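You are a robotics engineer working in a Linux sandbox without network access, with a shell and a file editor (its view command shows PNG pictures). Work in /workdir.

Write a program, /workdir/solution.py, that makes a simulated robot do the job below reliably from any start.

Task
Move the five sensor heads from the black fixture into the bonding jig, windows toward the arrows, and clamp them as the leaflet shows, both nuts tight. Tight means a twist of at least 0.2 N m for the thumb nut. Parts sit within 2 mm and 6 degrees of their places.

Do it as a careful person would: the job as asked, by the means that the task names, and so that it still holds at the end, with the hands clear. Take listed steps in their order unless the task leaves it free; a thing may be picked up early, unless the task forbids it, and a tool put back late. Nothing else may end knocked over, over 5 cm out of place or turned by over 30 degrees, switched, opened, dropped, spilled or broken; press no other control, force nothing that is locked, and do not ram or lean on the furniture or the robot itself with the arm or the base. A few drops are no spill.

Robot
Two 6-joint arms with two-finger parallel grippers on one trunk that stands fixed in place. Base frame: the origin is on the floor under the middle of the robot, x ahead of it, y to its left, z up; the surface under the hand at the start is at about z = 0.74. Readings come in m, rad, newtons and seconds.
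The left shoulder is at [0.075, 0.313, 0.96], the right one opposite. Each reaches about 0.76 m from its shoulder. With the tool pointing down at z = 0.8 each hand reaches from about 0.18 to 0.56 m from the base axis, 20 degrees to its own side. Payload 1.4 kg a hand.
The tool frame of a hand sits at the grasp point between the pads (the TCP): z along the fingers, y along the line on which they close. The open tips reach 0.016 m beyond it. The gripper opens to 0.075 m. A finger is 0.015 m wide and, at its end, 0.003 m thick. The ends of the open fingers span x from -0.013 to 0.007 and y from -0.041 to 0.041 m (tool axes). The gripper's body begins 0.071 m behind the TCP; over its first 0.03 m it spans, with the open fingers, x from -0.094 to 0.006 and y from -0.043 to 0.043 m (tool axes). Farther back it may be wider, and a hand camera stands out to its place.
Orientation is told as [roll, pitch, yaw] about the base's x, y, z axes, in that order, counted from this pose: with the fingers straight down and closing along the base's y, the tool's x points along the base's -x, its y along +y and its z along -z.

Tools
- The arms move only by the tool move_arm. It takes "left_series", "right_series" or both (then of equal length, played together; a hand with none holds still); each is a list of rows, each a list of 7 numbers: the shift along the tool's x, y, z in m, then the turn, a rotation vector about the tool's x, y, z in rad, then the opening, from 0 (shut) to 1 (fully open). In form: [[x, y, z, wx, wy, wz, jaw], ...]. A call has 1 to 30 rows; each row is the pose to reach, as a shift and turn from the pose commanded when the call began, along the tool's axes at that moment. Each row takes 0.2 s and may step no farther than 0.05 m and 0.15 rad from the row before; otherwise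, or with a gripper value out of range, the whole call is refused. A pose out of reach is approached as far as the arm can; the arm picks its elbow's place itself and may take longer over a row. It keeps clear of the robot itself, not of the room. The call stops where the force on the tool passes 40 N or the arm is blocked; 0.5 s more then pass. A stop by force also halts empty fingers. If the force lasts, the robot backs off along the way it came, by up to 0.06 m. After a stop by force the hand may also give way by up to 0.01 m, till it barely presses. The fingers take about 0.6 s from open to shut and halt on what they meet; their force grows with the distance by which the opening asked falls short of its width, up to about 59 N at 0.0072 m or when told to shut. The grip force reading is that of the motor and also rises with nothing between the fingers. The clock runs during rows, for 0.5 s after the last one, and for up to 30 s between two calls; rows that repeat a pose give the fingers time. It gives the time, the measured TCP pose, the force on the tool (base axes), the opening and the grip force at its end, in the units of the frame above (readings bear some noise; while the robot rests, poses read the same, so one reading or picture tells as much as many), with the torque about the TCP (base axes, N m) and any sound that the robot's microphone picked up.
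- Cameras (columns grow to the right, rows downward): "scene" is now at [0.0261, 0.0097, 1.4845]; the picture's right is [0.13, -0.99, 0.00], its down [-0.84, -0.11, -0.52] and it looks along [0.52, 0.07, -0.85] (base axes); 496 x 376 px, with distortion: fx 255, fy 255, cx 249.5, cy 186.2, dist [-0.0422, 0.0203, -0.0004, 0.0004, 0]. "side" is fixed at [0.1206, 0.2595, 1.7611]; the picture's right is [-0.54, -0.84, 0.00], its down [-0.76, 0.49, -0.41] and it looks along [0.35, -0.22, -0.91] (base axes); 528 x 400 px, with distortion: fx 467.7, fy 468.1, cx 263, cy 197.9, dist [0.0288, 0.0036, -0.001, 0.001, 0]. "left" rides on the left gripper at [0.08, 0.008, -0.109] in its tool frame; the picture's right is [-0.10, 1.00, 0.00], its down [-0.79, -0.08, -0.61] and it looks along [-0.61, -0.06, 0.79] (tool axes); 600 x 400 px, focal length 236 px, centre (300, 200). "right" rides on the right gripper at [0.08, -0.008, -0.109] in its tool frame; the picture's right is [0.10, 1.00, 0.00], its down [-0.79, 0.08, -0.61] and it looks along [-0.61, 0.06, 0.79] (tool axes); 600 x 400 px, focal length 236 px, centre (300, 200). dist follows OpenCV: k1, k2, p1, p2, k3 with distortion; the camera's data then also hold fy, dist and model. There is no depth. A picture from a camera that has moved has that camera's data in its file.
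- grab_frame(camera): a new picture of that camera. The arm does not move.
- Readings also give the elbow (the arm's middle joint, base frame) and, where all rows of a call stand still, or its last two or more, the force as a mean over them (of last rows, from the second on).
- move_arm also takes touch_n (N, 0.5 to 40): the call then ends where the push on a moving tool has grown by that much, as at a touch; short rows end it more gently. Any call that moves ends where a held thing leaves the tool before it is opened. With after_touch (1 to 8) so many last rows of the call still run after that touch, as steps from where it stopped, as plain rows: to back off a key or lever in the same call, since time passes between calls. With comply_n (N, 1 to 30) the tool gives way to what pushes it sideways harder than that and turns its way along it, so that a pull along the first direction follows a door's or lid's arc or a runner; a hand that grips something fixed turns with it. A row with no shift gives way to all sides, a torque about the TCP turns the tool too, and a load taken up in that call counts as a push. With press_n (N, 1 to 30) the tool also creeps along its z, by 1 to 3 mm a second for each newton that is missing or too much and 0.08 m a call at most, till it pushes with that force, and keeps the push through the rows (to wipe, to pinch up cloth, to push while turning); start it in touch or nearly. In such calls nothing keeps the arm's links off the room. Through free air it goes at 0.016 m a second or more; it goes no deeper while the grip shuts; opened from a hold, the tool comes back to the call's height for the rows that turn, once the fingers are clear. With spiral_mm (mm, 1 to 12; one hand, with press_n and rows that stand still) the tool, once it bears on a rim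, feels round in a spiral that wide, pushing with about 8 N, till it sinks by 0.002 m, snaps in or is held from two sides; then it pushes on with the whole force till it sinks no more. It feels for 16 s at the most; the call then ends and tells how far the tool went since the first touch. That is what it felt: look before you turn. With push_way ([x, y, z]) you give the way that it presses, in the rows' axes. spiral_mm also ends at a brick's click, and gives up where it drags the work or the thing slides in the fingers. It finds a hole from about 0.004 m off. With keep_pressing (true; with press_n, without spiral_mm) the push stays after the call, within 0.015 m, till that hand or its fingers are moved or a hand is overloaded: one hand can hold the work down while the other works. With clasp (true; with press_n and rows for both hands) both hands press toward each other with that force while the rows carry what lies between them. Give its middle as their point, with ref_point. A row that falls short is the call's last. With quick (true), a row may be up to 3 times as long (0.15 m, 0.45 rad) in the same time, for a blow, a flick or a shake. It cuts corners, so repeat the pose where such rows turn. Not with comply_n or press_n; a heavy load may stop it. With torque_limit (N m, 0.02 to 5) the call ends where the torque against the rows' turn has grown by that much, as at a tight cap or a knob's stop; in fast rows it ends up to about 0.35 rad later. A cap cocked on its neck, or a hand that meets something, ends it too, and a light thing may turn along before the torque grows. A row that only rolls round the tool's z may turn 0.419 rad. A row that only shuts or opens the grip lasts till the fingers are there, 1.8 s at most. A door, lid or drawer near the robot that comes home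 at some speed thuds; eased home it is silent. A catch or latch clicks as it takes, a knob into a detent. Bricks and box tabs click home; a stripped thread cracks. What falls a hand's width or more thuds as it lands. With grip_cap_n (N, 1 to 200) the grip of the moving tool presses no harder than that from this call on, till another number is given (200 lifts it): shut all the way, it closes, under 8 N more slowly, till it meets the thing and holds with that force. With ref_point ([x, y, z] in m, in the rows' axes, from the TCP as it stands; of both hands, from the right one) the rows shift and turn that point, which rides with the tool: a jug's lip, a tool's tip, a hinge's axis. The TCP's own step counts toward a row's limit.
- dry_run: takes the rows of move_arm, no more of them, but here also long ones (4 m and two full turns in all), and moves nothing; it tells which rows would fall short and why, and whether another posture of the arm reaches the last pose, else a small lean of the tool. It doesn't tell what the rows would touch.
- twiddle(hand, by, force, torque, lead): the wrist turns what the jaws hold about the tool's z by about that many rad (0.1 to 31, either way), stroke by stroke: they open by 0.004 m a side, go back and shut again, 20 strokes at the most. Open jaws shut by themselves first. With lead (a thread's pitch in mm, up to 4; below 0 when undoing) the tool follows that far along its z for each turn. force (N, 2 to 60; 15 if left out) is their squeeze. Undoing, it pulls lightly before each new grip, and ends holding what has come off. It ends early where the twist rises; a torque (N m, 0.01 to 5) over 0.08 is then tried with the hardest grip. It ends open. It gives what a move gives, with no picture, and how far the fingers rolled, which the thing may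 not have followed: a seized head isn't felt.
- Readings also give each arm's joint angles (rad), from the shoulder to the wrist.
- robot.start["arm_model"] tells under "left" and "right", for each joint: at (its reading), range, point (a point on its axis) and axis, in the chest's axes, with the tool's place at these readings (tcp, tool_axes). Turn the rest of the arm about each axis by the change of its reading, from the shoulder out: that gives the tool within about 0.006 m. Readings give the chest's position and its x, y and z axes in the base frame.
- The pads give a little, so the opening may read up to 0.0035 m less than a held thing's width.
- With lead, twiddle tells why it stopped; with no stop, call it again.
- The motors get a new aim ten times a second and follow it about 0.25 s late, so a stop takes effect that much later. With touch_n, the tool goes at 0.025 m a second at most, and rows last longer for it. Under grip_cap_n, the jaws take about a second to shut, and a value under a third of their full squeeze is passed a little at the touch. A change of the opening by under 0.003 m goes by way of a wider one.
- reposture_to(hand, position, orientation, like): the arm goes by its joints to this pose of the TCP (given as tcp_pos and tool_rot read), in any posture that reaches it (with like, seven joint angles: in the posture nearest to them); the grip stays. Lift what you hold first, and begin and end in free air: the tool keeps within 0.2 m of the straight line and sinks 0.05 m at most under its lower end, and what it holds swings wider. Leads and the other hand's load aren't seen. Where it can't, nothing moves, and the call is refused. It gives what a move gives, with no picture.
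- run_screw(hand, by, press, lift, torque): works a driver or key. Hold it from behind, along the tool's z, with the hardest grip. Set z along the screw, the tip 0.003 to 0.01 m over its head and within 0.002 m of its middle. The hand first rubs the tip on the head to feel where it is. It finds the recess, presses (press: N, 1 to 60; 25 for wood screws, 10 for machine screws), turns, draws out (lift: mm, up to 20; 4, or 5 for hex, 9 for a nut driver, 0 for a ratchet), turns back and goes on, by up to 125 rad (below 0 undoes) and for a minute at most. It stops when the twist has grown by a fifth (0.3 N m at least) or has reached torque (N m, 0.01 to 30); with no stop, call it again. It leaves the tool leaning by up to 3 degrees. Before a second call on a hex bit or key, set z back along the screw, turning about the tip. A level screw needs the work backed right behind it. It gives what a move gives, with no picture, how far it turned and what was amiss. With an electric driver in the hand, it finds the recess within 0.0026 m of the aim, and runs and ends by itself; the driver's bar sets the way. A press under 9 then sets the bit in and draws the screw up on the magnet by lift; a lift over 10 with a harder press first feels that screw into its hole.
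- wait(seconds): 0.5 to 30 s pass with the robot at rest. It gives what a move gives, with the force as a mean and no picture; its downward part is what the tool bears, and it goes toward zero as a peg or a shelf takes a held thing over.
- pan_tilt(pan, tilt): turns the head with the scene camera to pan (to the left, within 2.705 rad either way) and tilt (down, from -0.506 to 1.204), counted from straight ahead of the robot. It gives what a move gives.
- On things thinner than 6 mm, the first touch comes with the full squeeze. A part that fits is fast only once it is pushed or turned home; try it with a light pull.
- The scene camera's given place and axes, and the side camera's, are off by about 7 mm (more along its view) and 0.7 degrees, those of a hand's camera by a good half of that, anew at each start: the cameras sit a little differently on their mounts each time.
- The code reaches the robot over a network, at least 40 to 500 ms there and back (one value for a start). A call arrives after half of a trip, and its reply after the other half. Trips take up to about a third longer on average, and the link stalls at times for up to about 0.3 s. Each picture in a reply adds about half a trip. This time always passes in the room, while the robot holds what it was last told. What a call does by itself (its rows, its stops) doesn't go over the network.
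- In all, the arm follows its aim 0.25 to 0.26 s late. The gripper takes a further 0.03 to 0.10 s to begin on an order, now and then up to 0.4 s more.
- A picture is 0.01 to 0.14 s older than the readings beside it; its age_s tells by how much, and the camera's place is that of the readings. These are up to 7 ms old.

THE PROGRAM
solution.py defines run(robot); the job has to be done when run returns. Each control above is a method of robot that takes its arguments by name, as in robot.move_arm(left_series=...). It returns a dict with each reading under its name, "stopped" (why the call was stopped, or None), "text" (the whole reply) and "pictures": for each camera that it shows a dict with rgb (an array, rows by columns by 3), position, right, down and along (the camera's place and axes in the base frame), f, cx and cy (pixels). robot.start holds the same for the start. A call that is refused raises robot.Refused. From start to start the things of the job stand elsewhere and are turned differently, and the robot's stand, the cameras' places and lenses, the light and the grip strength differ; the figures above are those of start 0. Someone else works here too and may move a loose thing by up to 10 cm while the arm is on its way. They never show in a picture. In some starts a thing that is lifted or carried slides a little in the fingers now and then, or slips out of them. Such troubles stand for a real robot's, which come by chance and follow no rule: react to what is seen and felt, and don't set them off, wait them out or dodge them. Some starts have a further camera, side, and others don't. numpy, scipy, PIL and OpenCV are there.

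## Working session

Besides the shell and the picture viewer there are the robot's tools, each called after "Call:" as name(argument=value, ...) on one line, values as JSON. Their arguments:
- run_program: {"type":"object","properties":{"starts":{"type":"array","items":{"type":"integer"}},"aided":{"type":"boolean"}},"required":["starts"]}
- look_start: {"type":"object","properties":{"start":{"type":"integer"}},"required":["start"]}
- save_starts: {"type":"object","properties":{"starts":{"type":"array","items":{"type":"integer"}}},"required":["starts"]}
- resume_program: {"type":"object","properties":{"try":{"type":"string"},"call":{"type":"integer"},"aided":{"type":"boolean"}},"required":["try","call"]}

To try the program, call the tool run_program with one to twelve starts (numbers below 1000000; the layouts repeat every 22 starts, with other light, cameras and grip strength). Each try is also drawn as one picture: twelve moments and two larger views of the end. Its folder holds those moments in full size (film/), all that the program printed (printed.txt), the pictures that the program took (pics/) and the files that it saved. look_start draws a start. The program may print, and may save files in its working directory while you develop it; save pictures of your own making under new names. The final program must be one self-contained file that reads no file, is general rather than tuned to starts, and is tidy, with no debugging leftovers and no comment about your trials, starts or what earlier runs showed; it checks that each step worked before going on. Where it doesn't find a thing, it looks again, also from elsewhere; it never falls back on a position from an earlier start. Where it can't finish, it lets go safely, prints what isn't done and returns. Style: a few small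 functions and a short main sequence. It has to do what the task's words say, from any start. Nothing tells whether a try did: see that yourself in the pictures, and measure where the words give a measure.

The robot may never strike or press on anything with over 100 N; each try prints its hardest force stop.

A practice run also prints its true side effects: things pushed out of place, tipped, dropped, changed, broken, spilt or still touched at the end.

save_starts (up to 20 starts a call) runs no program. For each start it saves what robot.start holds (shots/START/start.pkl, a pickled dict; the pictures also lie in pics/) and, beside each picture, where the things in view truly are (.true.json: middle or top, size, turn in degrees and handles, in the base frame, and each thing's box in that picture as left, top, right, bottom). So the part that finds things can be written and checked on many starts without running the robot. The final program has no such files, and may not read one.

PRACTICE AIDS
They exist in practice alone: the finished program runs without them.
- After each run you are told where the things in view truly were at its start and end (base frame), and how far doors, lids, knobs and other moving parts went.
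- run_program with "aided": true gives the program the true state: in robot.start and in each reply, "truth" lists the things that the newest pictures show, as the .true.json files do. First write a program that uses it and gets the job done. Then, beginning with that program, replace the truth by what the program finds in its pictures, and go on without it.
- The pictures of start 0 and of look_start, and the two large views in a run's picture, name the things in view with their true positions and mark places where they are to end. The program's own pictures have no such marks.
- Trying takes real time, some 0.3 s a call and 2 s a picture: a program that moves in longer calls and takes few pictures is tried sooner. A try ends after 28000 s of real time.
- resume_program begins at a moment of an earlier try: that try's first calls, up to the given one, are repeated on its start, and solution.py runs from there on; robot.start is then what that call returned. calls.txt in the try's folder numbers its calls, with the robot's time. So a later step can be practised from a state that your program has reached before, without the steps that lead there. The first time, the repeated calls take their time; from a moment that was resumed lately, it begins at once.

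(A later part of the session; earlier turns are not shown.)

```bash
cd /workdir && cat src/c_arm.py src/d_cal.py
```

```text
# ---------------------------------------------------------------- the arms

LINKS = [(0, 0, 0), (.02, 0, 0), (0, 0, .264), (-.06, 0, .245), (0, 0, .074), (0, 0, 0)]
AXES = np.array([EZ, EY, EY, EY, EX, EZ])
REACH = np.array([.044, 0, .16635])
LOWEST, HIGHEST = np.array([-2, -1.5, .58, -1.52, -1.5, -2.04]), np.array([2, 2, 3, 1.52, 1.5, 2.04])
SHOULDER = np.eye(6)[1]
BIAS = np.array([0, -6, -5, 0, -2, 0]) * 1e-3
FRICTION = np.array([8, 28, 16, 17, 14, 16]) * 1e-3
STICTION = np.array([15, 44, 25, 24, 22, 23]) * 1e-3
FINE = np.array([1.5, 1.5, 1.5, .9, .9, 2]) * 1e-3
PLAY = np.array([2.6, .5, .7, .3, 1.6, 1.3]) * 1e-3
ERRORS = np.r_[[.01, .01, .01, .06, .05, .03], [.03] * 6, spread(1, .7), spread(np.array([15, 15, 3]), np.array([.3, .3, 1.5]))]


def forward(q):
    """The tool's pose at joint angles q, and how it moves (in its own axes) with each joint."""
    T, joints = np.eye(4), []
    for link, axis, angle in zip(LINKS, AXES, q):
        T = T @ pose(link, axis * angle)
        joints.append(np.r_[T[:3, 3], T[:3, :3] @ axis])
    T = T @ pose(REACH)
    places, axes = np.hsplit(np.array(joints), 2)
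    return T, np.hstack([np.cross(axes, T[:3, 3] - places) @ T[:3, :3], axes @ T[:3, :3]]).T


def backward(T):
    """The joint angles of a tool pose, elbow up; out of reach, the arm is stretched toward it."""
    x, y, z = T[:3, 3] - T[:3, :3] @ REACH
    yaw = np.arctan2(y, x)
    M = flat(0, 0, 0, -yaw) @ T
    pitch = np.arctan2(M[0, 2], M[2, 2]) % (2 * np.pi)
    out, up = np.hypot(x, y) - .02 - .074 * np.sin(pitch), z - .074 * np.cos(pitch)
    upper, fore, crook = .264, np.hypot(.06, .245), np.arctan2(.06, .245)
    bend = np.arccos(np.clip((out ** 2 + up ** 2 - upper ** 2 - fore ** 2) / (2 * upper * fore), -1, 1))
    bend = max(bend, LOWEST[2] + .04 - crook)
    shoulder = np.arctan2(out, up) - np.arctan2(fore * np.sin(bend), upper + fore * np.cos(bend))
    elbow = bend + crook
    return np.array([yaw, shoulder, elbow, pitch - shoulder - elbow, -np.arcsin(M[1, 2]), np.arctan2(M[1, 0], M[1, 1])])


def levers(q):
    """How far the weight of the hand hangs out from each joint."""
    T, J = forward(q)
    return -(T[:3, :3] @ (carried(pose((-.03, 0, -.1))) @ J)[:3])[2]


TIP = np.array([7, 0, 15.5]) * MM
FINGER = np.array([(x, y, z) for z, back, thick in ((16, -4, 3), (0, -20, 7), (-22, -45, 15), (-60, -94, 26))
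                   for x in (back, 7) for y in (0, thick)]) * MM
PALM = np.array(list(itertools.product((-94, 7), (-50, 50), (-62, -130)))) * MM
CAMERA = block(24, 24, -24, 0) * MM


def tap(step):
    """How far beyond its friction a joint is tapped to move it by step."""
    return step + np.sqrt(step * .006)


def camera_pose(data):
    axes = Rotation.from_matrix(np.array([data["right"], data["down"], data["along"]]).T)
    return pose(data["position"], axes.as_rotvec())


def fingers(gap):
    return [(FINGER + (0, gap / 2, 0)) * (1, side, 1) for side in (-1, 1)]


class Arm:
    """An arm with its hand camera. It learns from pictures of the jig where its tool truly is."""

    def __init__(self, robot, side):
        self.robot, self.side, self.sign = robot, side, 1 if side == "left" else -1
        self.base = pose((.06, .3 * self.sign, .96))
        self.root, self.errors, self.fix, self.views = self.base, np.zeros(len(ERRORS)), np.eye(4), []
        self.held, self.grip, self.fixed, self.rest, self.drag = None, None, False, None, [.034, .031]
        self.jaw, self.command, self.astray, self.stiction = 1.0, None, True, np.outer((1, 1), STICTION)
        self.read(robot.start)
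        self.mount = inv(self.base @ forward(self.q)[0]) @ camera_pose(robot.start["pictures"][side])

    def read(self, reply):
        """Takes over a reply's readings; the tool's pose adds digits to the joint angles."""
        a = np.array(reply[self.side + "_joint angles"])
        q = np.array([-self.sign * a[0], a[1], a[3], a[4], -self.sign * (a[5] - np.pi / 2), -self.sign * a[6]])
        turn = Rotation.from_euler("xyz", reply[self.side + "_tool_rot"]).as_rotvec()
        T, J = forward(q)
        miss = twist(inv(self.base @ T) @ pose(reply[self.side + "_tcp_pos"], turn) @ downward(0))
        w = np.array([5, 5, 5, 1, 1, 1.])
        self.q = q + np.linalg.lstsq(np.vstack([J * w[:, None], np.eye(6)]), np.r_[w * miss, np.zeros(6)])[0]
        push = 0 if self.command is None else self.command - self.q - BIAS
        self.link = self.q - PLAY * np.clip(push / FRICTION, -1, 1)
        self.gap, self.torque = reply[self.side + "_finger_gap"], reply[self.side + "_wrist_torque"][2]
        self.stopped = reply["stopped"] or ("out of reach" in reply["text"] and "out of reach")

    # where the tool is

    def model(self, link):
        """The tool's true pose, and how it changes with the joints and with the arm's errors."""
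        offset, sag, hand, stand = self.errors.reshape(4, 6)
        lever, X = levers(link), pose(hand[:3], hand[3:])
        T, J = forward(link + offset + sag * lever)
        J = carried(X) @ J
        return self.root @ pose(stand[:3], stand[3:]) @ T @ X, J, np.hstack([J, J * lever, np.eye(6), carried(T @ X)])

    def learn(self, tool):
        """Fits the arm's errors to one more pose at which the tool was seen."""
        if all(np.abs(self.link - link).max() > .05 for link, _ in self.views):
            self.views.append((self.link, tool))
            w = 1 / spread(.7, .2)
            for _ in range(2):
                A, b = [np.diag(1 / ERRORS)], [-self.errors / ERRORS]
                for link, seen in self.views:
                    T, _, change = self.model(link)
                    A.append(change * w[:, None])
                    b.append(twist(inv(T) @ seen) * w)
                self.errors += np.linalg.lstsq(np.vstack(A), np.concatenate(b))[0]

    @property
    def tool(self):
        return self.fix @ self.model(self.link)[0]

    def joints(self, T):
        """The joint angles that put the tool at T."""
        offset, sag, hand, stand = self.errors.reshape(4, 6)
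        q = backward(inv(self.fix @ self.root @ pose(stand[:3], stand[3:])) @ T @ inv(pose(hand[:3], hand[3:])))
        return q - offset - sag * levers(q)

    def room(self, T):
        """How far the joints are from their limits with the tool at T."""
        offset, _, hand, stand = self.errors.reshape(4, 6)
        q = backward(inv(self.root @ pose(stand[:3], stand[3:])) @ T @ pose(-hand[:3], -hand[3:])) - offset * (1, 1, 0, 1, 1, 1)
        return np.minimum(q - LOWEST, HIGHEST - q).min()

    def grab(self):
        return self.robot.grab_frame(camera=self.side)["pictures"][self.side]

    def picture(self, data, bodies=()):
        hand = [solid(apply(self.tool, points)) for points in (*fingers(self.gap), PALM)]
        return Picture(data, self.tool @ self.mount, [*hand, *map(solid, bodies)])

    # moving

    def send(self, commands, jaw=None, hold=2, **options):
        """Commands the joints through a series of angles."""
        self.jaw = self.jaw if jaw is None else float(np.clip(jaw / .075, 0, 1))
        series = [self.command]
        for q in np.clip(commands, LOWEST, HIGHEST):
            step = twist(inv(forward(series[-1])[0]) @ forward(q)[0])
            rows = max(norm(step[:3]) / .046, norm(step[3:]) / .14, np.abs(q - series[-1]).max() / .15)
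            series += list(np.linspace(series[-1], q, 2 + int(rows))[1:])
        series = series[1:] + series[-1:] * hold
        for part in np.array_split(series, 1 + len(series) // 22):
            origin = inv(forward(self.command)[0])
            rows = [[*twist(origin @ forward(q)[0]).tolist(), self.jaw] for q in part]
            self.command = part[-1]
            self.read(self.robot.move_arm(**{self.side + "_series": rows}, **options))
            if self.stopped:
                self.command, self.astray = self.q, True
                raise Trouble(f"the {self.side} arm stopped: {self.stopped}")

    def follow(self, path, **options):
        """Takes the joints through a series of angles, leading each by its friction."""
        way = np.clip(np.diff([self.q, *path], axis=0) / .002, -1, 1)
        self.send(path + BIAS + way * FRICTION, **options)
        self.rest = self.link + BIAS

    def line(self, start, end, step):
        """Joint angles that take the tool from start to end, round the shoulder and turning about the upright."""
        ends = []
        for T in start, end:
            x, y, z = T[:3, 3] - self.root[:3, 3]
            yaw, roll, pitch = Rotation.from_matrix(T[:3, :3] @ downward(0)[:3, :3]).as_euler("ZXY")
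            bearing = np.arctan2(y, x)
            ends.append(np.array([np.hypot(x, y), z, bearing, wrapped(yaw - bearing), roll, -pitch]))
        n = 1 + int((np.abs(ends[1] - ends[0]) * (1, 1, .5, .3, .3, .3)).max() / step)
        return [self.joints(pose(self.root[:3, 3] + (r * np.cos(bearing), r * np.sin(bearing), z)) @
                            downward(bearing + yaw, lean, roll))
                for r, z, bearing, yaw, roll, lean in np.linspace(*ends, n + 1)[1:]]

    def slide(self, T, step=.01, **options):
        self.follow(self.line(self.tool, T, step), **options)

    def travel(self, T, height=.09, **options):
        """Goes to T by way of a height that clears all on the table."""
        stops = [self.tool, *(pose((0, 0, max(0, height - X[2, 3]))) @ X for X in (self.tool, T)), T]
        path = [q for a, b, step in zip(stops, stops[1:], (.02, .035, .012)) for q in self.line(a, b, step)]
        self.follow(path, hold=3, **options)

    def repost(self, T):
        """Goes to a pose of the readings by the joints, which also settles what is commanded."""
        self.command = q = backward(inv(self.base) @ T)
        like = [-self.sign * q[0], q[1], 0, q[2], q[3], np.pi / 2 - self.sign * q[4], -self.sign * q[5]]
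        turn = Rotation.from_matrix((T @ inv(downward(0)))[:3, :3]).as_euler("xyz")
        self.read(self.robot.reposture_to(hand=self.side, position=T[:3, 3].tolist(), orientation=turn.tolist(),
                                          like=list(map(float, like))))
        self.astray = False

    def park(self):
        """Goes out of the scene camera's view."""
        parking = pose((.19, .55 * self.sign, .96)) @ downward(self.sign * 1.0)
        if self.command is not None and norm(self.base @ forward(self.q)[0] - parking) > .2:
            self.travel(self.root @ inv(self.base) @ parking)
        if self.astray:
            self.repost(parking)

    def swing(self, link, height):
        """The joint angles at which the shoulder alone has brought the tool to some height."""
        for _ in range(3):
            T, J, _ = self.model(link)
            link = link + SHOULDER * (height - (self.fix @ T)[2, 3]) / (T[2, :3] @ J[:3, 1])
        return link

    def sink(self, depth):
        """Lowers or lifts the tool slowly by the shoulder alone, which keeps it true to its arc."""
        step = self.swing(self.link, self.tool[2, 3] - depth)[1] - self.link[1]
        leads = np.sign(step) * self.drag[int(step > 0)] + np.linspace(0, step, 2 + int(abs(step) / .007))[1:]
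        self.send(self.rest + leads[:, None] * SHOULDER)
        self.rest[1] = self.link[1] + BIAS[1]

    def set_gap(self, gap):
        self.send([self.rest], jaw=gap, hold=4)

    def correction(self, goal, tolerance, about):
        """The joint steps after which the shoulder alone takes the tool to goal, by the wrist alone where that
        will do, and by how many tolerances it would miss now. These are for a frame that rides on the tool."""
        T, J, _ = self.model(self.swing(self.link, goal[2, 3]))
        W = carried(about) / tolerance[:, None]
        miss, J = W @ twist(inv(self.fix @ T) @ goal), W @ J
        for moved in (0, 1, 0, 1, 1, 1), (1, 1, 0, 1, 1, 1):
            step = np.linalg.solve((J * moved).T @ (J * moved) + np.eye(6) / .3 ** 2, (J * moved).T @ miss)
            if norm(miss - J @ step) < .75:
                break
        return step * (1 - SHOULDER), norm(miss)

    def nudge(self, step, taps=2):
        """Moves some joints by a small step, in short taps that just break their friction."""
        goal = self.link + step
        for least in (FINE, *[2 * FINE] * (taps - 1)):
            before = self.link
            way = np.sign(goal - before) * (np.abs(goal - before) > least) * (np.abs(step) > FINE)
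            if not way.any():
                break
            miss, side = (goal - before) * way, ((way > 0).astype(int), np.arange(6))
            start = np.where(way, before + BIAS, self.rest)
            self.send(start + way * np.array([self.stiction[side] + tap(miss), miss]), hold=0)
            self.rest = np.where(way, self.link + BIAS, self.rest + before - self.link)
            self.stiction[side] += np.clip(tap(miss) - tap((way * (self.link - before)).clip(0)), -.006, .006) / 2
# ---------------------------------------------------------------- calibration

def viewpoint(arm, target, turn=0.0, lean=.2, distance=.2, above=.12):
    """A tool pose from which the camera sees target beside the fingers, turned from straight out."""
    x, y = np.asarray(target[:2]) - arm.root[:2, 3]
    for turn, lean, distance in np.linspace((turn, lean, distance), (turn / 3, .8, distance + .08), 12):
        T = downward(np.arctan2(y, x) + turn, lean)
        T[:3, 3] = target - apply(T @ arm.mount, np.array([0, -above - .12, 1]) * distance)
        if arm.room(T) > .12:
            break
    return T


def find_fingertips(arm, shots):
    """Corrects the camera's place on the hand by where the open fingers end in its pictures."""
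    grey = np.max([shot["rgb"][140:230, 190:410] for shot in shots], axis=(0, 3)).astype(float)
    tips = []
    for k, half in enumerate(np.hsplit(cv2.resize(grey, None, fx=4, fy=4, interpolation=cv2.INTER_CUBIC), 2)):
        level = .45 * np.percentile(half[:60], 25) + .55 * np.percentile(half[-60:], 10)
        labels = cv2.connectedComponents((half < level).astype(np.uint8))[1]
        v, u = np.nonzero(labels == np.bincount(labels[-1])[1:].argmax() + 1)
        tips.append(((u[v < v.min() + 8].mean() + .5) / 4 + 189.5 + 110 * k, v.min() / 4 + 139.5))
    rays = np.c_[(np.array(tips) - (shots[0]["cx"], shots[0]["cy"])) / shots[0]["f"], (1, 1)] @ arm.mount[:3, :3].T
    depths = np.linalg.lstsq((rays * [[-1], [1]]).T, (arm.gap + 4 * MM) * EY)[0]
    arm.mount[:3, 3] = TIP - depths @ rays / 2


def calibrate(arm):
    """Looks at the jig from several sides, to learn where the fingers and the camera truly are."""
    tour = []
    for turn, lean, distance in ((-.4, .3, .26), (-.9, .2, .2), (-.4, .6, .2), (0, .15, .19), (.5, .5, .21), (1.1, .3, .2)):
        arm.travel(viewpoint(arm, np.zeros(3), -arm.sign * turn, lean, distance), jaw=.075)
        tour.append((arm.link, arm.grab()))
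    find_fingertips(arm, [shot for _, shot in tour])
    for arm.link, shot in tour:
        picture, fits = arm.picture(shot), []
        for a, b in itertools.product(range(-2, 3) if len(arm.views) < 2 else (-.5, 0, .5), repeat=2):
            guess = picture.camera @ pose(turn=(a * .05, b * .05, 0)) @ inv(picture.camera)
            fits.append(picture.fit(JIG_EDGES, guess, spread(20, 6), (12, 12, 8, 4, 2, 1.5)))
        jig, matched = max(fits, key=lambda fit: fit[1].sum())
        if matched.mean() > .65:
            arm.learn(inv(jig) @ arm.tool)
    if len(arm.views) < 4:
        raise Trouble(f"the {arm.side} camera does not find the jig")
```

```bash
cd /workdir && cat src/e_survey.py src/f_plan.py src/g_bench.py
```

```text
# ---------------------------------------------------------------- finding things on the table

CELL = 2 * MM


class Thing:
    """A part, the pose it was last seen in, and how far off that may be."""

    def __init__(self, kind, T, rough=True):
        self.kind, self.pose, self.rough = kind, T, rough

    def body(self):
        length, width, height = self.kind.size
        if self.kind is NUT or (self.rough and self.kind is not BAR):
            radius = (length if self.kind is NUT else np.hypot(length, width)) / 2 + self.rough * 2 * MM
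            return apply(self.pose, [(x, y, z) for x, y in circle(radius, n=12) for z in (0, height)])
        return apply(self.pose, block(length + self.rough * 6 * MM, width + self.rough * 6 * MM, 0, height))


class TopView:
    """A picture laid flat on the table, and how much warmer, greener and lighter than the table each place is."""

    def __init__(self, picture):
        self.picture = picture
        x, y = np.meshgrid(np.arange(-.32, .36, CELL), np.arange(-.72, .66, CELL), indexing="ij")
        self.places = np.dstack([x, y, 0 * x])
        px, self.shown = picture.project(self.places)
        for planes in picture.screens:
            self.shown[self.shown] = ~hidden(planes, picture.camera[:3, 3], self.places[self.shown], 6 * MM)
        shade = np.log(picture.colours(px) + 12)
        middle = shade[self.shown & (np.abs(x) < .2) & (np.abs(y) < .45)]
        shade = shade - np.median(middle[middle @ BLUER >= np.percentile(middle @ BLUER, 40)], 0)
        self.warm, self.green, self.light = (cv2.blur(shade @ tint, (2, 2)) for tint in (-BLUER, GREENER, BRIGHTER))
        self.grey = (self.warm > .15) & (self.warm < .55) & (np.abs(self.green) < .07) & (self.light > -.55)

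    def patches(self, mask, height, closing=1, opening=3):
        """The pose, length, width and cells of each patch of a mask, taken to lie at some height."""
        mask = (mask & self.shown).astype(np.uint8)
        for operation, size in (cv2.MORPH_CLOSE, closing), (cv2.MORPH_OPEN, opening):
            mask = cv2.morphologyEx(mask, operation, np.ones((size, size)))
        count, labels = cv2.connectedComponents(mask)
        for cells in (labels == k for k in range(1, count)):
            (x, y), sides, angle = cv2.minAreaRect(self.raised(self.places[cells], height)[:, :2].astype(np.float32))
            yield flat(x, y, height, (angle + 90 * (sides[0] < sides[1])) * DEG), max(sides), min(sides), cells

    def raised(self, places, height):
        eye = self.picture.camera[:3, 3]
        return eye + (places - eye) * (height - eye[2]) / (places[..., 2:] - eye[2])

    def oblongs(self, mask, height, length, width):
        """The poses of the patches that have about this size, the likeliest first."""
        found = [(abs(np.log(a / length)) + abs(np.log(b / width)), T) for T, a, b, _ in self.patches(mask, height, 5, 5)]
        return [T for miss, T in sorted(found, key=lambda item: item[0]) if miss < .6]


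def find_jig(picture):
    """The jig's pose: a grey plate of the right size whose edges fit, with its blue arrows toward -x."""
    view = TopView(picture)
    for T in view.oblongs(view.grey, 0, .27, .096):
        ways = [T @ pose(turn=turn * EZ) for turn in (np.pi / 2, -np.pi / 2)]
        arrows = np.array([[(x, y, 0) for x in (-28, -25, -22)] for y in POCKETS]) * MM
        T = max(ways, key=lambda T: (np.log(picture.colours(picture.project(apply(T, arrows))[0]) + 12) @ BLUER).max(1).sum())
        doubt = spread(np.array([10, 10, 3]), np.array([.3, .3, 3]))
        jig, matched = max((picture.fit(JIG_EDGES, T @ flat(x, 0, 0), doubt, (5, 5, 3, 2, 1.5)) for x in (-.005, 0, .005)),
                           key=lambda fit: fit[1].sum())
        if matched.mean() > .5:
            return jig
    return None


def find_leaflet(view):
    """The body of the leaflet's stand, from the near edge of its big white face."""
    for _, length, width, cells in view.patches(view.grey & (view.light > -.25) & (view.places[..., 0] > .05), TABLE, 5, 9):
        if .3 < length < .8 and np.abs(view.places[cells][:, 1]).min() < .3:
            outline = view.raised(view.places[cells], TABLE)[:, :2]
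            ring = outline[ConvexHull(outline).vertices]
            a, b = max(zip(ring, np.roll(ring, -1, 0)), key=lambda side: side[0][1] - side[1][1])
            T = flat(*(a + b) / 2, TABLE, np.arctan2(b[0] - a[0], a[1] - b[1]))
            across = apply(inv(T), np.c_[outline, 0 * outline[:, 0]])
            ends = across[across[:, 0] < .015, 1]
            return [apply(T, [(x, y, z) for x, z in ((0, 0), (.19, 0), (.09, .27)) for y in (ends.min(), ends.max())])]
    return []


class Scenery:
    """The fixture, the tray and the leaflet: what the hands must clear and what parts may lie on."""

    def __init__(self, view):
        self.leaflet = find_leaflet(view)
        self.blocks, self.trays = list(JIG_BLOCKS), []
        for T in view.oblongs((view.light < -.7) & (view.green < .25), 14 * MM, .21, .085)[:1]:
            guesses = [flat(*T[:2, 3], 0, heading(T) + np.pi / 2) @ flat(x, y, 0) for x in (-.005, .005) for y in (-.01, 0, .01)]
            doubt = spread(np.array([10, 10, .3]), np.array([.3, .3, 3]))
            T = max((view.picture.fit(FIXTURE_EDGES, T, doubt, (5, 3, 2, 1.5)) for T in guesses), key=lambda fit: fit[1].sum())[0]
            self.fixture = T
            self.blocks += [apply(T, corners) for corners in FIXTURE_BLOCKS]
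        self.rims = []
        for T in view.oblongs((view.warm > .25) & (view.green < -.055), TABLE + 6 * MM, .25, .14)[:1]:
            self.tray = T
            self.blocks.append(apply(T, block(250, 140, -6, -2) * MM))
            self.rims += [apply(T, (block(250, 6, -6, 2) + (0, y, 0)) * MM) for y in (-69, 69)]
            self.rims += [apply(T, (block(6, 140, -6, 2) + (x, 0, 0)) * MM) for x in (-124, 124)]
        self.tops = [(corners[:, 2].max(), solid(corners)) for corners in self.blocks]

    def level(self, x, y):
        """The height of what a part at this place lies on."""
        return max([TABLE, *(top for top, planes in self.tops if outside(planes, np.array([x, y, top - MM])) < 0)])

    def rest(self, view, kind, T):
        """The pose of a part that a patch at T shows, on whatever lies under it."""
        for level in sorted({TABLE, *(top for top, _ in self.tops)}, reverse=True):
            x, y, _ = view.raised(T[:3, 3], level + .6 * kind.size[2])
            if self.level(x, y) >= level:
                return flat(x, y, level, heading(T))

    def parts(self, view):
        """The parts that a top view shows."""
        found = []
        for T, length, width, cells in view.patches(view.warm > .7, 0):
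            brass = np.median(view.green[cells] / view.warm[cells] - .15 * (view.warm[cells] - 1)) > .095
            found += [(NUT if brass else PAD, T)] * (.01 < length < .08)
        found += [(BAR, T) for T, length, _, _ in view.patches(view.green > .28, 0, 5) if length > .12]
        colourful = cv2.dilate(((view.warm > .7) | (view.green > .28)).astype(np.uint8), np.ones((9, 9))) > 0
        found += [(HEAD, T) for T, length, width, cells in view.patches(view.grey & ~colourful, 0)
                  if length < .034 and width > .009 and view.light[cells].std() > .06]
        eye = view.picture.camera[:3, 3]
        return [Thing(kind, self.rest(view, kind, T)) for kind, T in found
                if not any(hidden(solid(body), eye, T[None, :3, 3], 3 * MM)[0] for body in self.leaflet)]
# ---------------------------------------------------------------- choosing grips

PINCH = np.array([3, 0, 13]) * MM


def dots(corners, step):
    """Points along all lines between some corners."""
    return np.vstack([np.linspace(a, b, 2 + int(norm(b - a) / step)) for a, b in itertools.combinations(corners, 2)])


FINGER_DOTS = np.vstack([dots(FINGER[k:k + 8], step * MM) for k, step in ((0, 4), (4, 7), (8, 14))])
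PALM_DOTS, CAMERA_DOTS = dots(PALM, .03), dots(CAMERA, .015)


class Grip:
    """A way to hold a part: the tool's pose in the part's frame as it shuts, and once the part has settled
    between the fingers; the width held, how awkward that is, and whether it is fine enough to seat the part."""

    def __init__(self, kind, yaw, lean, roll, along, higher):
        across = abs(np.sin(yaw)) > .5
        self.kind, self.yaw, self.lean, self.roll, self.along = kind, yaw, lean, roll, along
        self.width, self.height = kind.size[0 if across else 1], kind.grip_height + higher
        self.cost = ((lean / DEG - 18) ** 2 / 200 + (roll / DEG) ** 2 / 60 + across +
                     6 * abs(along) / kind.size[0] + higher / MM)
        self.fine = lean <= 35 * DEG and not higher and (
            -.06 < along < -.03 if kind is BAR else abs(roll) < 10 * DEG and along >= 0)
        self.take, self.keep = downward(yaw, lean, roll), downward(yaw, lean)
        for T in self.take, self.keep:
            T[:3, 3] = along * flat(0, 0, 0, yaw)[:3, 0] - apply(T, PINCH)
            T[2, 3] += self.height - apply(T, np.vstack(fingers(self.width)))[:, 2].min()

    def opening(self, arm, T):
        """An opening with which the fingers pass the part as the shoulder's arc brings them down to T."""
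        ray = T[:3, 3] - arm.root[:3, 3]
        slant = abs(ray[2] * (ray[:2] @ T[:2, 1]) / (ray[:2] @ ray[:2]))
        return self.width + 9 * MM + 2 * slant * (self.kind.size[2] - self.height)


def grips(kind):
    yaws = {HEAD: (0, 90, 180, 270), PAD: (0, 90)}.get(kind, (0,))
    alongs = {BAR: range(-72, 73, 18), PAD: (0, -5), NUT: (2,)}.get(kind, (0,))
    ways = itertools.product(yaws, range(5, 56, 5), range(-24, 25, 8), alongs, (0, 3) if kind in (PAD, NUT) else (0,))
    return sorted((Grip(kind, yaw * DEG, lean * DEG, roll * DEG, along * MM, higher * MM)
                   for yaw, lean, roll, along, higher in ways), key=lambda grip: grip.cost)


GRIPS = {kind: grips(kind) for kind in (HEAD, PAD, BAR, NUT)}


def clearance(arm, T, opening, solids):
    """How near the hand at T comes to the table or to some bodies."""
    points = [(FINGER_DOTS + (0, opening / 2, 0)) * (1, side, 1) for side in (-1, 1)]
    points = apply(T, np.vstack([*points, PALM_DOTS, apply(arm.mount, CAMERA_DOTS)]))
    return min(points[:, 2].min() - TABLE, *(outside(planes, points).min() for planes in solids))


def easiest(arm, grip, poses, tool, solids, limit):
    """Of some poses of a part, that in which a hand holds it most easily, with the cost; costs over limit do not count."""
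    best, radial = (limit, None), []
    for T in poses:
        room, (x, y) = arm.room(T @ tool), T[:2, 3] - arm.root[:2, 3]
        turned = wrapped(heading(T) + grip.yaw - np.arctan2(y, x))
        radial += [(3 * max(0, 1 - room / .3) ** 2 + turned ** 2 / 8, T)] * int(room > .07)
    for cost, T in sorted(radial, key=lambda item: item[0]):
        if cost < best[0]:
            clear = clearance(arm, T @ tool, grip.opening(arm, T @ tool), solids)
            cost += 2 * max(0, 1 - clear / (2 * MM)) if clear > .5 * MM else np.inf
            best = min(best, (cost, T), key=lambda item: item[0])
    return best


class Move:
    """The cheapest way to take a part from where it lies to one of some poses in one go."""

    def __init__(self, arms, kind, source, targets, solids, fine=False, limit=30.0):
        self.cost, self.arm = limit, None
        sources, targets = kind.alike(source), [T for target in targets for T in kind.alike(target)]
        for grip, arm in itertools.product(GRIPS[kind], arms):
            if grip.cost < self.cost and (grip.fine or not fine):
                take, source = easiest(arm, grip, sources, grip.take, solids, self.cost - grip.cost)
                if source is not None:
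                    keep, target = easiest(arm, grip, targets, grip.keep, solids, self.cost - grip.cost - take)
                    if target is not None:
                        self.cost, self.arm, self.grip = grip.cost + take + keep, arm, grip
                        self.source, self.target = source, target


def free_spots(bench, thing):
    """Poses on the table before the jig in which a part lies well clear of all else, the handiest first."""
    solids, outline = bench.solids(thing), dots(thing.kind.corners, .01)
    yaws = {HEAD: range(0, 360, 45), PAD: range(0, 180, 45), BAR: (70, 90, 110), NUT: (0,)}[thing.kind]
    middle = np.mean([arm.root[:2, 3] for arm in bench.arms], 0) + (.32, 0)
    places = sorted(itertools.product(np.arange(-.1, -.23, -.03), np.arange(-.24, .25, .04)), key=lambda xy: norm(xy - middle))
    for x, y in places:
        poses = [flat(x, y, TABLE, yaw * DEG) for yaw in yaws]
        yield from (T for T in poses if min(outside(planes, apply(T, outline)).min() for planes in solids) > .022)


def plan(bench, thing, seat):
    """A part's next move: to its seat, or to a free spot from which that is much easier."""
    kind, solids = thing.kind, bench.solids(thing)
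    best = Move(bench.arms, kind, thing.pose, [seat], solids, True)
    total = best.cost - 1.5
    for spot in itertools.islice(free_spots(bench, thing), 16):
        if total < 1.5:
            break
        then = Move(bench.arms, kind, spot, [seat], solids, True, total)
        first = Move(bench.arms, kind, thing.pose, [spot], solids, limit=2 * (total - then.cost))
        if then.arm and first.arm:
            best, total = first, then.cost + first.cost / 2
    if not best.arm:
        raise Trouble(f"no hand can take the {kind.name} where it lies")
    return best
# ---------------------------------------------------------------- the bench

class Bench:
    """The two arms and all that is known about the table."""

    def __init__(self, robot):
        self.robot, self.placed, self.loose, self.strays = robot, [], [], []
        self.arms = [Arm(robot, side) for side in ("left", "right")]
        self.park()
        for pan, tilt in (0, 1.0), (0, .85), (.3, 1.0), (-.3, 1.0):
            robot.pan_tilt(pan=pan, tilt=tilt)
            shot = robot.grab_frame(camera="scene")["pictures"]["scene"]
            jig = find_jig(Picture(shot, inv(flat(.5, 0, .74 - TABLE)) @ camera_pose(shot)))
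            if jig is not None:
                break
        else:
            raise Trouble("the jig is not to be seen")
        world = inv(flat(.5, 0, .74 - TABLE) @ jig)
        self.camera = world @ camera_pose(shot)
        self.scenery = Scenery(TopView(Picture(shot, self.camera)))
        for arm in self.arms:
            arm.root = flat(*(world @ flat(0, 0, .74 - TABLE))[:2, 3], TABLE - .74, heading(world)) @ arm.base
            calibrate(arm)
            arm.park()

    def park(self, but=None):
        for arm in self.arms:
            if arm is not but:
                arm.park()

    def nearest(self, thing):
        return min(self.arms, key=lambda arm: norm(arm.root[:2, 3] - thing.pose[:2, 3]))

    def survey(self):
        """Finds the loose parts with the scene camera."""
        self.park()
        view = TopView(Picture(self.robot.grab_frame(camera="scene")["pictures"]["scene"], self.camera))
        self.loose = [thing for thing in self.scenery.parts(view) if not self.in_jig(thing)]
        note('survey', loose=[(t.kind.name, t.pose) for t in self.loose])

    def in_jig(self, thing):
        eye = self.camera[:3, 3]
        middle = apply(thing.pose, thing.kind.size * EZ * .6)
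        return any(hidden(solid(other.body()), eye, middle[None], 2 * MM)[0] for other in self.placed)

    def solids(self, but):
        scenery = self.scenery
        things = [thing.body() for thing in self.placed + self.loose if thing is not but]
        return [solid(body) for body in scenery.blocks + scenery.rims + scenery.leaflet + things]

    def look(self, arm, at=None):
        """A picture by a hand's camera, of some thing; where it shows the jig, that tells where the tool is."""
        arm.fix, shot = np.eye(4), arm.grab()
        others = [thing.body() for thing in self.placed if thing is not at]
        fixture = self.scenery.blocks[len(JIG_BLOCKS):][:1]
        held = [apply(arm.tool @ arm.hold, arm.held.kind.corners)] if arm.held else []
        jig, matched = arm.picture(shot, others + held + fixture).fit(JIG_EDGES, np.eye(4), spread(1.5, .5), about=arm.tool)
        arm.fixed = matched.mean() > .6 and matched.sum() > 60
        if arm.fixed:
            tool = inv(jig) @ arm.tool
            if matched.sum() > 200:
                arm.learn(tool)
            arm.fix = tool @ inv(arm.tool)
        note('look', side=arm.side, tool=arm.tool, cam=arm.tool @ arm.mount, gap=arm.gap, fixed=arm.fixed, share=matched.mean(), count=matched.sum())
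        return arm.picture(shot, others)
```

```bash
cd /workdir && cat src/h_handle.py src/i_main.py
```

```text
# ---------------------------------------------------------------- looking closely

def locate(picture, thing, span, turns=(0,)):
    """Finds a part in a hand's picture, near where it lay and at that level; tells whether it is there."""
    doubt = spread(np.array([5, 5, .02]), np.array([.05, .05, 10]))
    T, share = picture.find(thing.kind, [thing.pose @ pose(turn=turn * EZ) for turn in turns], span, doubt)
    note('locate', kind=thing.kind.name, T=T, before=thing.pose, share=share, cam=picture.camera)
    if share > .55:
        thing.pose, thing.rough = T, False
    return share > .55


def inspect(bench, thing):
    """Takes a close look at a part and its neighbours."""
    arm, place = bench.nearest(thing), thing.pose[:3, 3].copy()
    bench.park(but=arm)
    arm.travel(viewpoint(arm, place, 0, .1, .19, .2), jaw=.075)
    picture = bench.look(arm, thing)
    near = [other for other in bench.loose if other is thing or norm(other.pose[:3, 3] - place) < .045]
    for other in near:
        locate(picture, other, .016, other.kind.headings)
    if thing.rough:
        raise Trouble(f"the {thing.kind.name} is not where it was")
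    shift = pose((place - thing.pose[:3, 3]) * (not arm.fixed))
    for other in near:
        other.pose = other.pose if other.rough else shift @ other.pose


def examine(bench, arm, thing):
    """Finds a part on the jig from two sides, which tells its height too."""
    mark, A, b = thing.kind.size * EZ * .9, [], []
    for turn, lean in (-.6, .1), (.6, .4):
        arm.travel(viewpoint(arm, thing.pose[:3, 3], turn, lean, .15, .2), jaw=.075)
        picture = bench.look(arm, thing)
        if not locate(picture, thing, .012, thing.kind.headings):
            raise Trouble(f"the {thing.kind.name} is not to be seen on the jig")
        ray = apply(thing.pose, mark) - picture.camera[:3, 3]
        A.append(np.cross(ray / norm(ray), np.eye(3)))
        b.append(A[-1] @ picture.camera[:3, 3])
    thing.pose = flat(*np.linalg.lstsq(np.vstack(A), np.concatenate(b))[0] - mark, heading(thing.pose))


def in_hand(arm, picture):
    """Where the held part is, and the line of sight to it. A picture hardly tells its distance, so that is kept."""
    kind, T, eye = arm.held.kind, arm.tool @ arm.hold, picture.camera[:3, 3]
    sight = apply(T, kind.size * EZ / 2) - eye
    ray = sight / norm(sight)
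    if kind is BAR:
        seen, share = picture.find(kind, [T], .008, spread(np.array([3, 1, 2]), np.array([.5, 3, 1])))
    else:
        side = np.cross(arm.tool[:3, 1], ray) / norm(np.cross(arm.tool[:3, 1], ray))
        about = inv(T) @ pose(eye + sight, Rotation.from_matrix(np.c_[side, np.cross(ray, side), ray]).as_rotvec())
        seen, share = picture.find(kind, [T], .008, spread(np.array([2, 1, .02]), np.array([.5, 3, .5])), about)
        now = apply(seen, kind.size * EZ / 2) - eye
        seen = pose(now * (norm(sight) / norm(now) - 1)) @ seen
    note('inhand', kind=kind.name, T=seen, before=T, share=share, cam=picture.camera, moved=tw(inv(T) @ seen))
    if share < .5:
        raise Trouble(f"the {kind.name} is not to be seen between the fingers")
    return seen, ray


# ---------------------------------------------------------------- picking and placing

def line_up(arm, aim, tolerance, rounds=9):
    """Nudges a hand until its shoulder alone can lower it to the pose that aim tells after each look."""
    for k in range(rounds):
        goal, about = aim()
        step, off = arm.correction(goal, tolerance, about)
        note('line', off=off, step=step, height=arm.tool[2, 3] - goal[2, 3])
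        if off < 1 + .15 * k:
            return goal
        arm.nudge(step)
    raise Trouble(f"the {arm.side} hand does not come to its aim")


def above(arm, T, height):
    """The pose from which the shoulder alone lowers the tool by height to T."""
    return arm.fix @ arm.model(arm.swing(arm.joints(T), T[2, 3] + height))[0]


def come_beside(bench, arm, thing, grip):
    """Brings the open fingers down on both sides of a part."""
    def aim():
        if not locate(bench.look(arm, thing), thing, .012):
            raise Trouble(f"the {kind.name} is not where it was")
        if kind is NUT:
            thing.pose = flat(*thing.pose[:3, 3], heading(arm.tool @ inv(grip.take)))
        return thing.pose @ grip.take, pose(PINCH)

    kind, rise = thing.kind, thing.kind.size[2] - grip.height + 8 * MM
    bench.park(but=arm)
    arm.travel(above(arm, thing.pose @ grip.take, rise), jaw=grip.opening(arm, thing.pose @ grip.take))
    for _ in range(4):
        goal = line_up(arm, aim, spread(np.array([1.2, 1, 1.2]), np.array([3, 4, 2.5])))
        arm.sink(arm.tool[2, 3] - goal[2, 3])
        high = -aim()[0][2, 3] + arm.tool[2, 3]
        note('depth', high=high, miss=tw(inv(arm.tool) @ thing.pose @ grip.take))
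        arm.drag[1] += np.clip(high, -2 * MM, 2 * MM)
        if (-1.5 if kind is HEAD else -4) * MM < high < 1.7 * MM:
            return
        arm.sink(-rise + high)
    raise Trouble(f"the fingers do not come down beside the {kind.name}")


def pick(bench, thing, move):
    """Takes a part up and learns how it sits in the hand."""
    arm, grip, kind, thing.pose = move.arm, move.grip, thing.kind, move.source
    come_beside(bench, arm, thing, grip)
    arm.set_gap(grip.width - kind.squeeze)
    note('shut', gap=arm.gap, force=arm.robot.last[arm.side + '_finger_force'])
    slip = twist(inv(thing.pose @ grip.take) @ arm.tool)
    thing.pose = pose(slip[1] * arm.tool[:3, 1] * (1, 1, 0)) @ thing.pose
    if not -2.5 * MM < arm.gap - grip.width < 1 * MM or not locate(bench.look(arm, thing), thing, .008):
        raise Trouble(f"the fingers did not shut on the {kind.name}")
    miss = twist(inv(arm.tool @ pose(PINCH)) @ thing.pose @ grip.take @ pose(PINCH))
    arm.held, arm.grip = thing, grip
    arm.hold = pose(PINCH) @ pose(miss[:3], miss[4] * EY) @ pose(-PINCH) @ inv(grip.keep)
    note('held', miss=miss / spread(1, 1), fixed=arm.fixed)
    arm.sink(-.014)


def release(arm):
    arm.set_gap(arm.grip.opening(arm, arm.tool))
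    arm.held = None
    arm.sink(-.016)


def put_down(arm, T):
    """Sets the held part down on the table."""
    goal = T @ inv(arm.hold)
    arm.travel(above(arm, goal, .014))
    arm.sink(arm.tool[2, 3] - goal[2, 3] + 4 * MM)
    arm.held.pose, arm.held.rough = arm.tool @ arm.hold, True
    release(arm)


def lower(bench, arm, T, tolerance, beyond):
    """Lines the held part up with T and lowers it to there, and lightly on; tells where it has come to rest."""
    def aim():
        seen = in_hand(arm, bench.look(arm))[0]
        return T @ inv(seen) @ arm.tool, inv(arm.tool) @ seen

    goal = line_up(arm, aim, tolerance)
    arm.sink(arm.tool[2, 3] - goal[2, 3] + beyond + 5 * MM)
    return in_hand(arm, bench.look(arm))


def gauge(bench, arm, entry):
    """Rests the held part on the rim of its seat, whose known height tells the part's distance from the camera."""
    beside = pose(4.5 * MM * EY) @ entry
    for _ in range(3):
        T, ray = lower(bench, arm, beside, spread(np.array([1.5, 1, 1]), 3), 0)
        high = (T[2, 3] + apply(T, arm.held.kind.corners)[:, 2].min()) / 2 - entry[2, 3]
        note('gauge', high=high, miss=tw(inv(beside) @ T))
        if high > 5 * MM:
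            break
        arm.hold = inv(arm.tool) @ pose(-ray * high / ray[2]) @ T
        arm.sink(-.010)
        if abs(high) < 2 * MM:
            return
    raise Trouble(f"the {arm.held.kind.name} does not come to rest on its seat")


def insert(bench, arm, seat):
    """Sets the held part into its seat, trying a little to each side where it lands on the rim."""
    kind = arm.held.kind
    entry, turn = pose(kind.entry * EZ) @ seat, {BAR: (2, 1, .25), NUT: (1.5, 1.5, 20)}.get(kind, (3, 3, 1))
    arm.travel(above(arm, entry @ inv(arm.hold), .011))
    for k, (x, y) in enumerate([(0, 0), (-.7, 0), (.7, 0), (0, 0), (0, .7), (0, -.7), (-1.3, 0), (1.3, 0)]):
        if k in (0, 3) and kind is not BAR:
            gauge(bench, arm, entry)
        aim = flat(x * MM, y * MM, 0) @ entry
        T = lower(bench, arm, aim, spread(np.array([.35, .35, 1]), np.array(turn)), min(kind.entry, 3 * MM))[0]
        if kind is BAR and apply(T, kind.corners[::2])[:, 2].max() < entry[2, 3] - 3 * MM:
            arm.slide(pose(-3 * MM * EZ) @ seat @ inv(T) @ arm.tool, 3 * MM)
            T = in_hand(arm, bench.look(arm))[0]
        note('contact', high=T[2, 3] - seat[2, 3], miss=tw(inv(seat) @ T))
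        if T[2, 3] - seat[2, 3] < min(kind.entry * .45, 3 * MM) and norm(T[:2, 3] - seat[:2, 3]) < 2.5 * MM:
            arm.held.pose = flat(*seat[:3, 3], heading(seat))
            return release(arm)
        arm.sink(T[2, 3] - entry[2, 3] - .010)
    raise Trouble(f"the {kind.name} does not go into its seat")


def let_go(bench, arm):
    """Frees a hand after a step has failed; what it still holds goes to a free spot."""
    if arm.held and arm.gap > arm.grip.width - 3 * MM and "left the tool" not in str(arm.stopped):
        kind, solids = arm.held.kind, bench.solids(arm.held)
        spots = [T for spot in itertools.islice(free_spots(bench, arm.held), 24) for T in kind.alike(spot)]
        spot = easiest(arm, arm.grip, spots, arm.grip.keep, solids, np.inf)[1]
        if spot is None:
            raise Trouble(f"there is no room for the {kind.name}")
        put_down(arm, spot)
    elif arm.jaw < 1 and arm.tool[2, 3] < .08:
        arm.send([arm.command], jaw=arm.gap + 9 * MM, hold=4)
    arm.held = None


# ---------------------------------------------------------------- turning the nuts

TIGHT, SLIPPING = .52, .38


def stroke(arm, nut):
    """A grip for turning a nut, and the headings of the longest clockwise stroke that the arm has room for."""
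    x, y = nut.pose[:2, 3] - arm.root[:2, 3]
    for half, lean in itertools.product(np.arange(1.5, .2, -.25), (20, 25, 30, 35)):
        grip, yaws = Grip(NUT, 0, lean * DEG, 0, 2 * MM, 0), np.arctan2(y, x) + np.arange(half, -half - .01, -.125)
        if all(arm.room(flat(*nut.pose[:3, 3], yaw) @ grip.keep) > .15 for yaw in yaws):
            return grip, yaws
    raise Trouble("the thumb nut is out of reach")


def follow_nut(bench, arm, nut, stud):
    """Finds how far down its stud a nut has come."""
    picture = bench.look(arm, nut)
    if not locate(picture, nut, .006):
        raise Trouble("the thumb nut is not to be seen on its stud")
    ray = apply(nut.pose, .012 * EZ) - picture.camera[:3, 3]
    nut.pose = flat(*stud, nut.pose[2, 3] + ray[2] * (stud - nut.pose[:2, 3]) @ ray[:2] / (ray[:2] @ ray[:2]))


def turn_nut(arm, path, rows):
    """Grips a nut and takes the tool along a path, some rows at a time; tells whether the twist rose enough."""
    arm.set_gap(0)
    peak = 0
    for k in range(1, len(path), rows):
        arm.follow([arm.joints(T) for T in path[k:k + rows]])
        note('twist', torque=arm.torque, gap=arm.gap, lag=(arm.command - arm.q) * 1000)
        if arm.torque > TIGHT or peak > max(arm.torque, SLIPPING):
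            return True
        peak = max(peak, arm.torque)
    return False


def tighten(bench, nut):
    """Turns a nut down its stud, stroke by stroke, until it is tight on the bar."""
    arm, stud = bench.nearest(nut), np.array([0, np.sign(nut.pose[1, 3]) * STUDS[1] * MM])
    grip, yaws = stroke(arm, nut)
    nut.pose, lead = flat(*stud, nut.pose[2, 3], yaws[0]), np.zeros(3)
    come_beside(bench, arm, nut, grip)
    follow_nut(bench, arm, nut, stud)
    for _ in range(int(70 / np.ptp(yaws))):
        path = [flat(*nut.pose[:3, 3] - 1.5 * MM * EZ, yaw) @ grip.keep for yaw in yaws]
        tight = turn_nut(arm, path, 2 if nut.pose[2, 3] < BAR_TOP + 1.5 * MM else 12)
        arm.send([arm.command], jaw=grip.width + 11 * MM, hold=4)
        if tight:
            break
        arm.follow([arm.joints(pose(lead + 1.5 * MM * EZ) @ T) for T in path[-2::-1]])
        follow_nut(bench, arm, nut, stud)
        miss = (flat(*nut.pose[:3, 3], yaws[0]) @ grip.keep - arm.tool)[:3, 3]
        lead = np.clip(lead + .7 * miss, -6 * MM, 6 * MM)
        note('stroke', z=nut.pose[2, 3] * 1000, miss=miss * 1000, fixed=arm.fixed)
    arm.sink(-.018)
    examine(bench, arm, nut)
    note('tight', T=nut.pose, tight=tight)
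    if not tight or nut.pose[2, 3] > BAR_TOP + 1.5 * MM:
        raise Trouble("the thumb nut does not come down tight on the bar")
# ---------------------------------------------------------------- the job

SEATS = [*((HEAD, flat(0, y * MM, 3.85 * MM)) for y in POCKETS), *((PAD, flat(0, y * MM, 9.8 * MM)) for y in POCKETS),
         (BAR, flat(0, 0, 20.8 * MM, np.pi / 2)), *((NUT, flat(0, y * MM, 38 * MM)) for y in STUDS)]
BAR_TOP = 31.5 * MM
LOADED = [solid(block(26, 240, 0, 46) * MM)]


def bring_forward(bench):
    """Moves parts from behind the jig to its front, if the loaded jig would be in the hands' way."""
    bench.survey()
    for thing in [thing for thing in bench.loose if thing.kind is not HEAD and thing.pose[0, 3] > .08]:
        inspect(bench, thing)
        spots, solids = list(itertools.islice(free_spots(bench, thing), 8)), bench.solids(thing)
        extra = LOADED if thing.kind is NUT else [solid(block(26, 170, 0, 21) * MM)]
        now, later = (Move(bench.arms, thing.kind, thing.pose, spots, solids + more) for more in ([], extra))
        note('early', what=thing.kind.name, at=thing.pose, now=now.cost, later=later.cost)
        if later.cost > now.cost + 2:
            pick(bench, thing, now)
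            put_down(now.arm, now.target)


def choose(bench, kind, seat):
    """The handiest part of a kind that can be taken, and its next move."""
    bench.survey()
    alike = [thing for thing in bench.loose if thing.kind is kind or {thing.kind, kind} == {PAD, NUT}]
    alike.sort(key=lambda thing: (thing.kind is not kind, norm(thing.pose[:2, 3] - seat[:2, 3] + (.1, 0))))
    strays, bench.strays, trouble = bench.strays, [], Trouble(f"no {kind.name} is to be seen")
    for thing in strays + alike:
        try:
            if thing.rough:
                thing.kind = kind
                inspect(bench, thing)
            return thing, plan(bench, thing, seat)
        except Trouble as why:
            note('skip', why=why)
            trouble = why
    raise trouble


def load(bench, kind, seat):
    """Brings a part to its seat, by way of a free spot if need be, and sees that it sits there."""
    for _ in range(4):
        thing, move = choose(bench, kind, seat)
        note('plan', what=kind.name, at=thing.pose, arm=move.arm.side, grip='y%.0f l%.0f r%.0f a%.0f' % (move.grip.yaw / DEG, move.grip.lean / DEG, move.grip.roll / DEG, move.grip.along * 1000), to=move.target, cost=move.cost)
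        pick(bench, thing, move)
        if move.target[2, 3] < 0:
            put_down(move.arm, move.target)
            continue
        below = [other.pose[:2, 3] - seat[:2, 3] for other in bench.placed if kind is PAD and norm(other.pose[:2, 3] - seat[:2, 3]) < .005]
        insert(bench, move.arm, flat(*.7 * sum(below, np.zeros(2)), 0) @ move.target)
        examine(bench, move.arm, thing)
        miss, turn = thing.pose[:3, 3] - seat[:3, 3], wrapped(heading(thing.pose) - heading(seat), 2 * np.pi / len(kind.turns))
        note('seated', what=kind.name, miss=miss * 1000, turn=turn / DEG)
        if norm(miss[:2]) < 1.7 * MM and miss[2] < {BAR: 1.5, NUT: 3}.get(kind, .9) * MM and (kind is NUT or abs(turn) < 4.5 * DEG):
            return bench.placed.append(thing)
        bench.strays.append(thing)
        print('MISPLACED', Spy.n, kind.name, miss * 1000)
    raise Trouble(f"the {kind.name} does not sit in its place")


def persist(bench, step, *args, tries=6):
    """Repeats a step until it works, freeing the hands after each failure."""
    for left in reversed(range(tries)):
        try:
            for arm in bench.arms:
                let_go(bench, arm)
            step(bench, *args)
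            return mark(bench)
        except Trouble as trouble:
            print('TROUBLE', Spy.n, str(trouble)[:90])
            if not left:
                raise


def run(robot):
    if RESUME:
        bench, = restore(robot)
    else:
        bench = Bench(robot)
        persist(bench, bring_forward)
    for kind, seat in SEATS[len(bench.placed):]:
        persist(bench, load, kind, seat)
    for nut in bench.placed[-2:] + bench.placed[-2:-1]:
        persist(bench, tighten, nut)
    bench.park()
    print('DONE')
```

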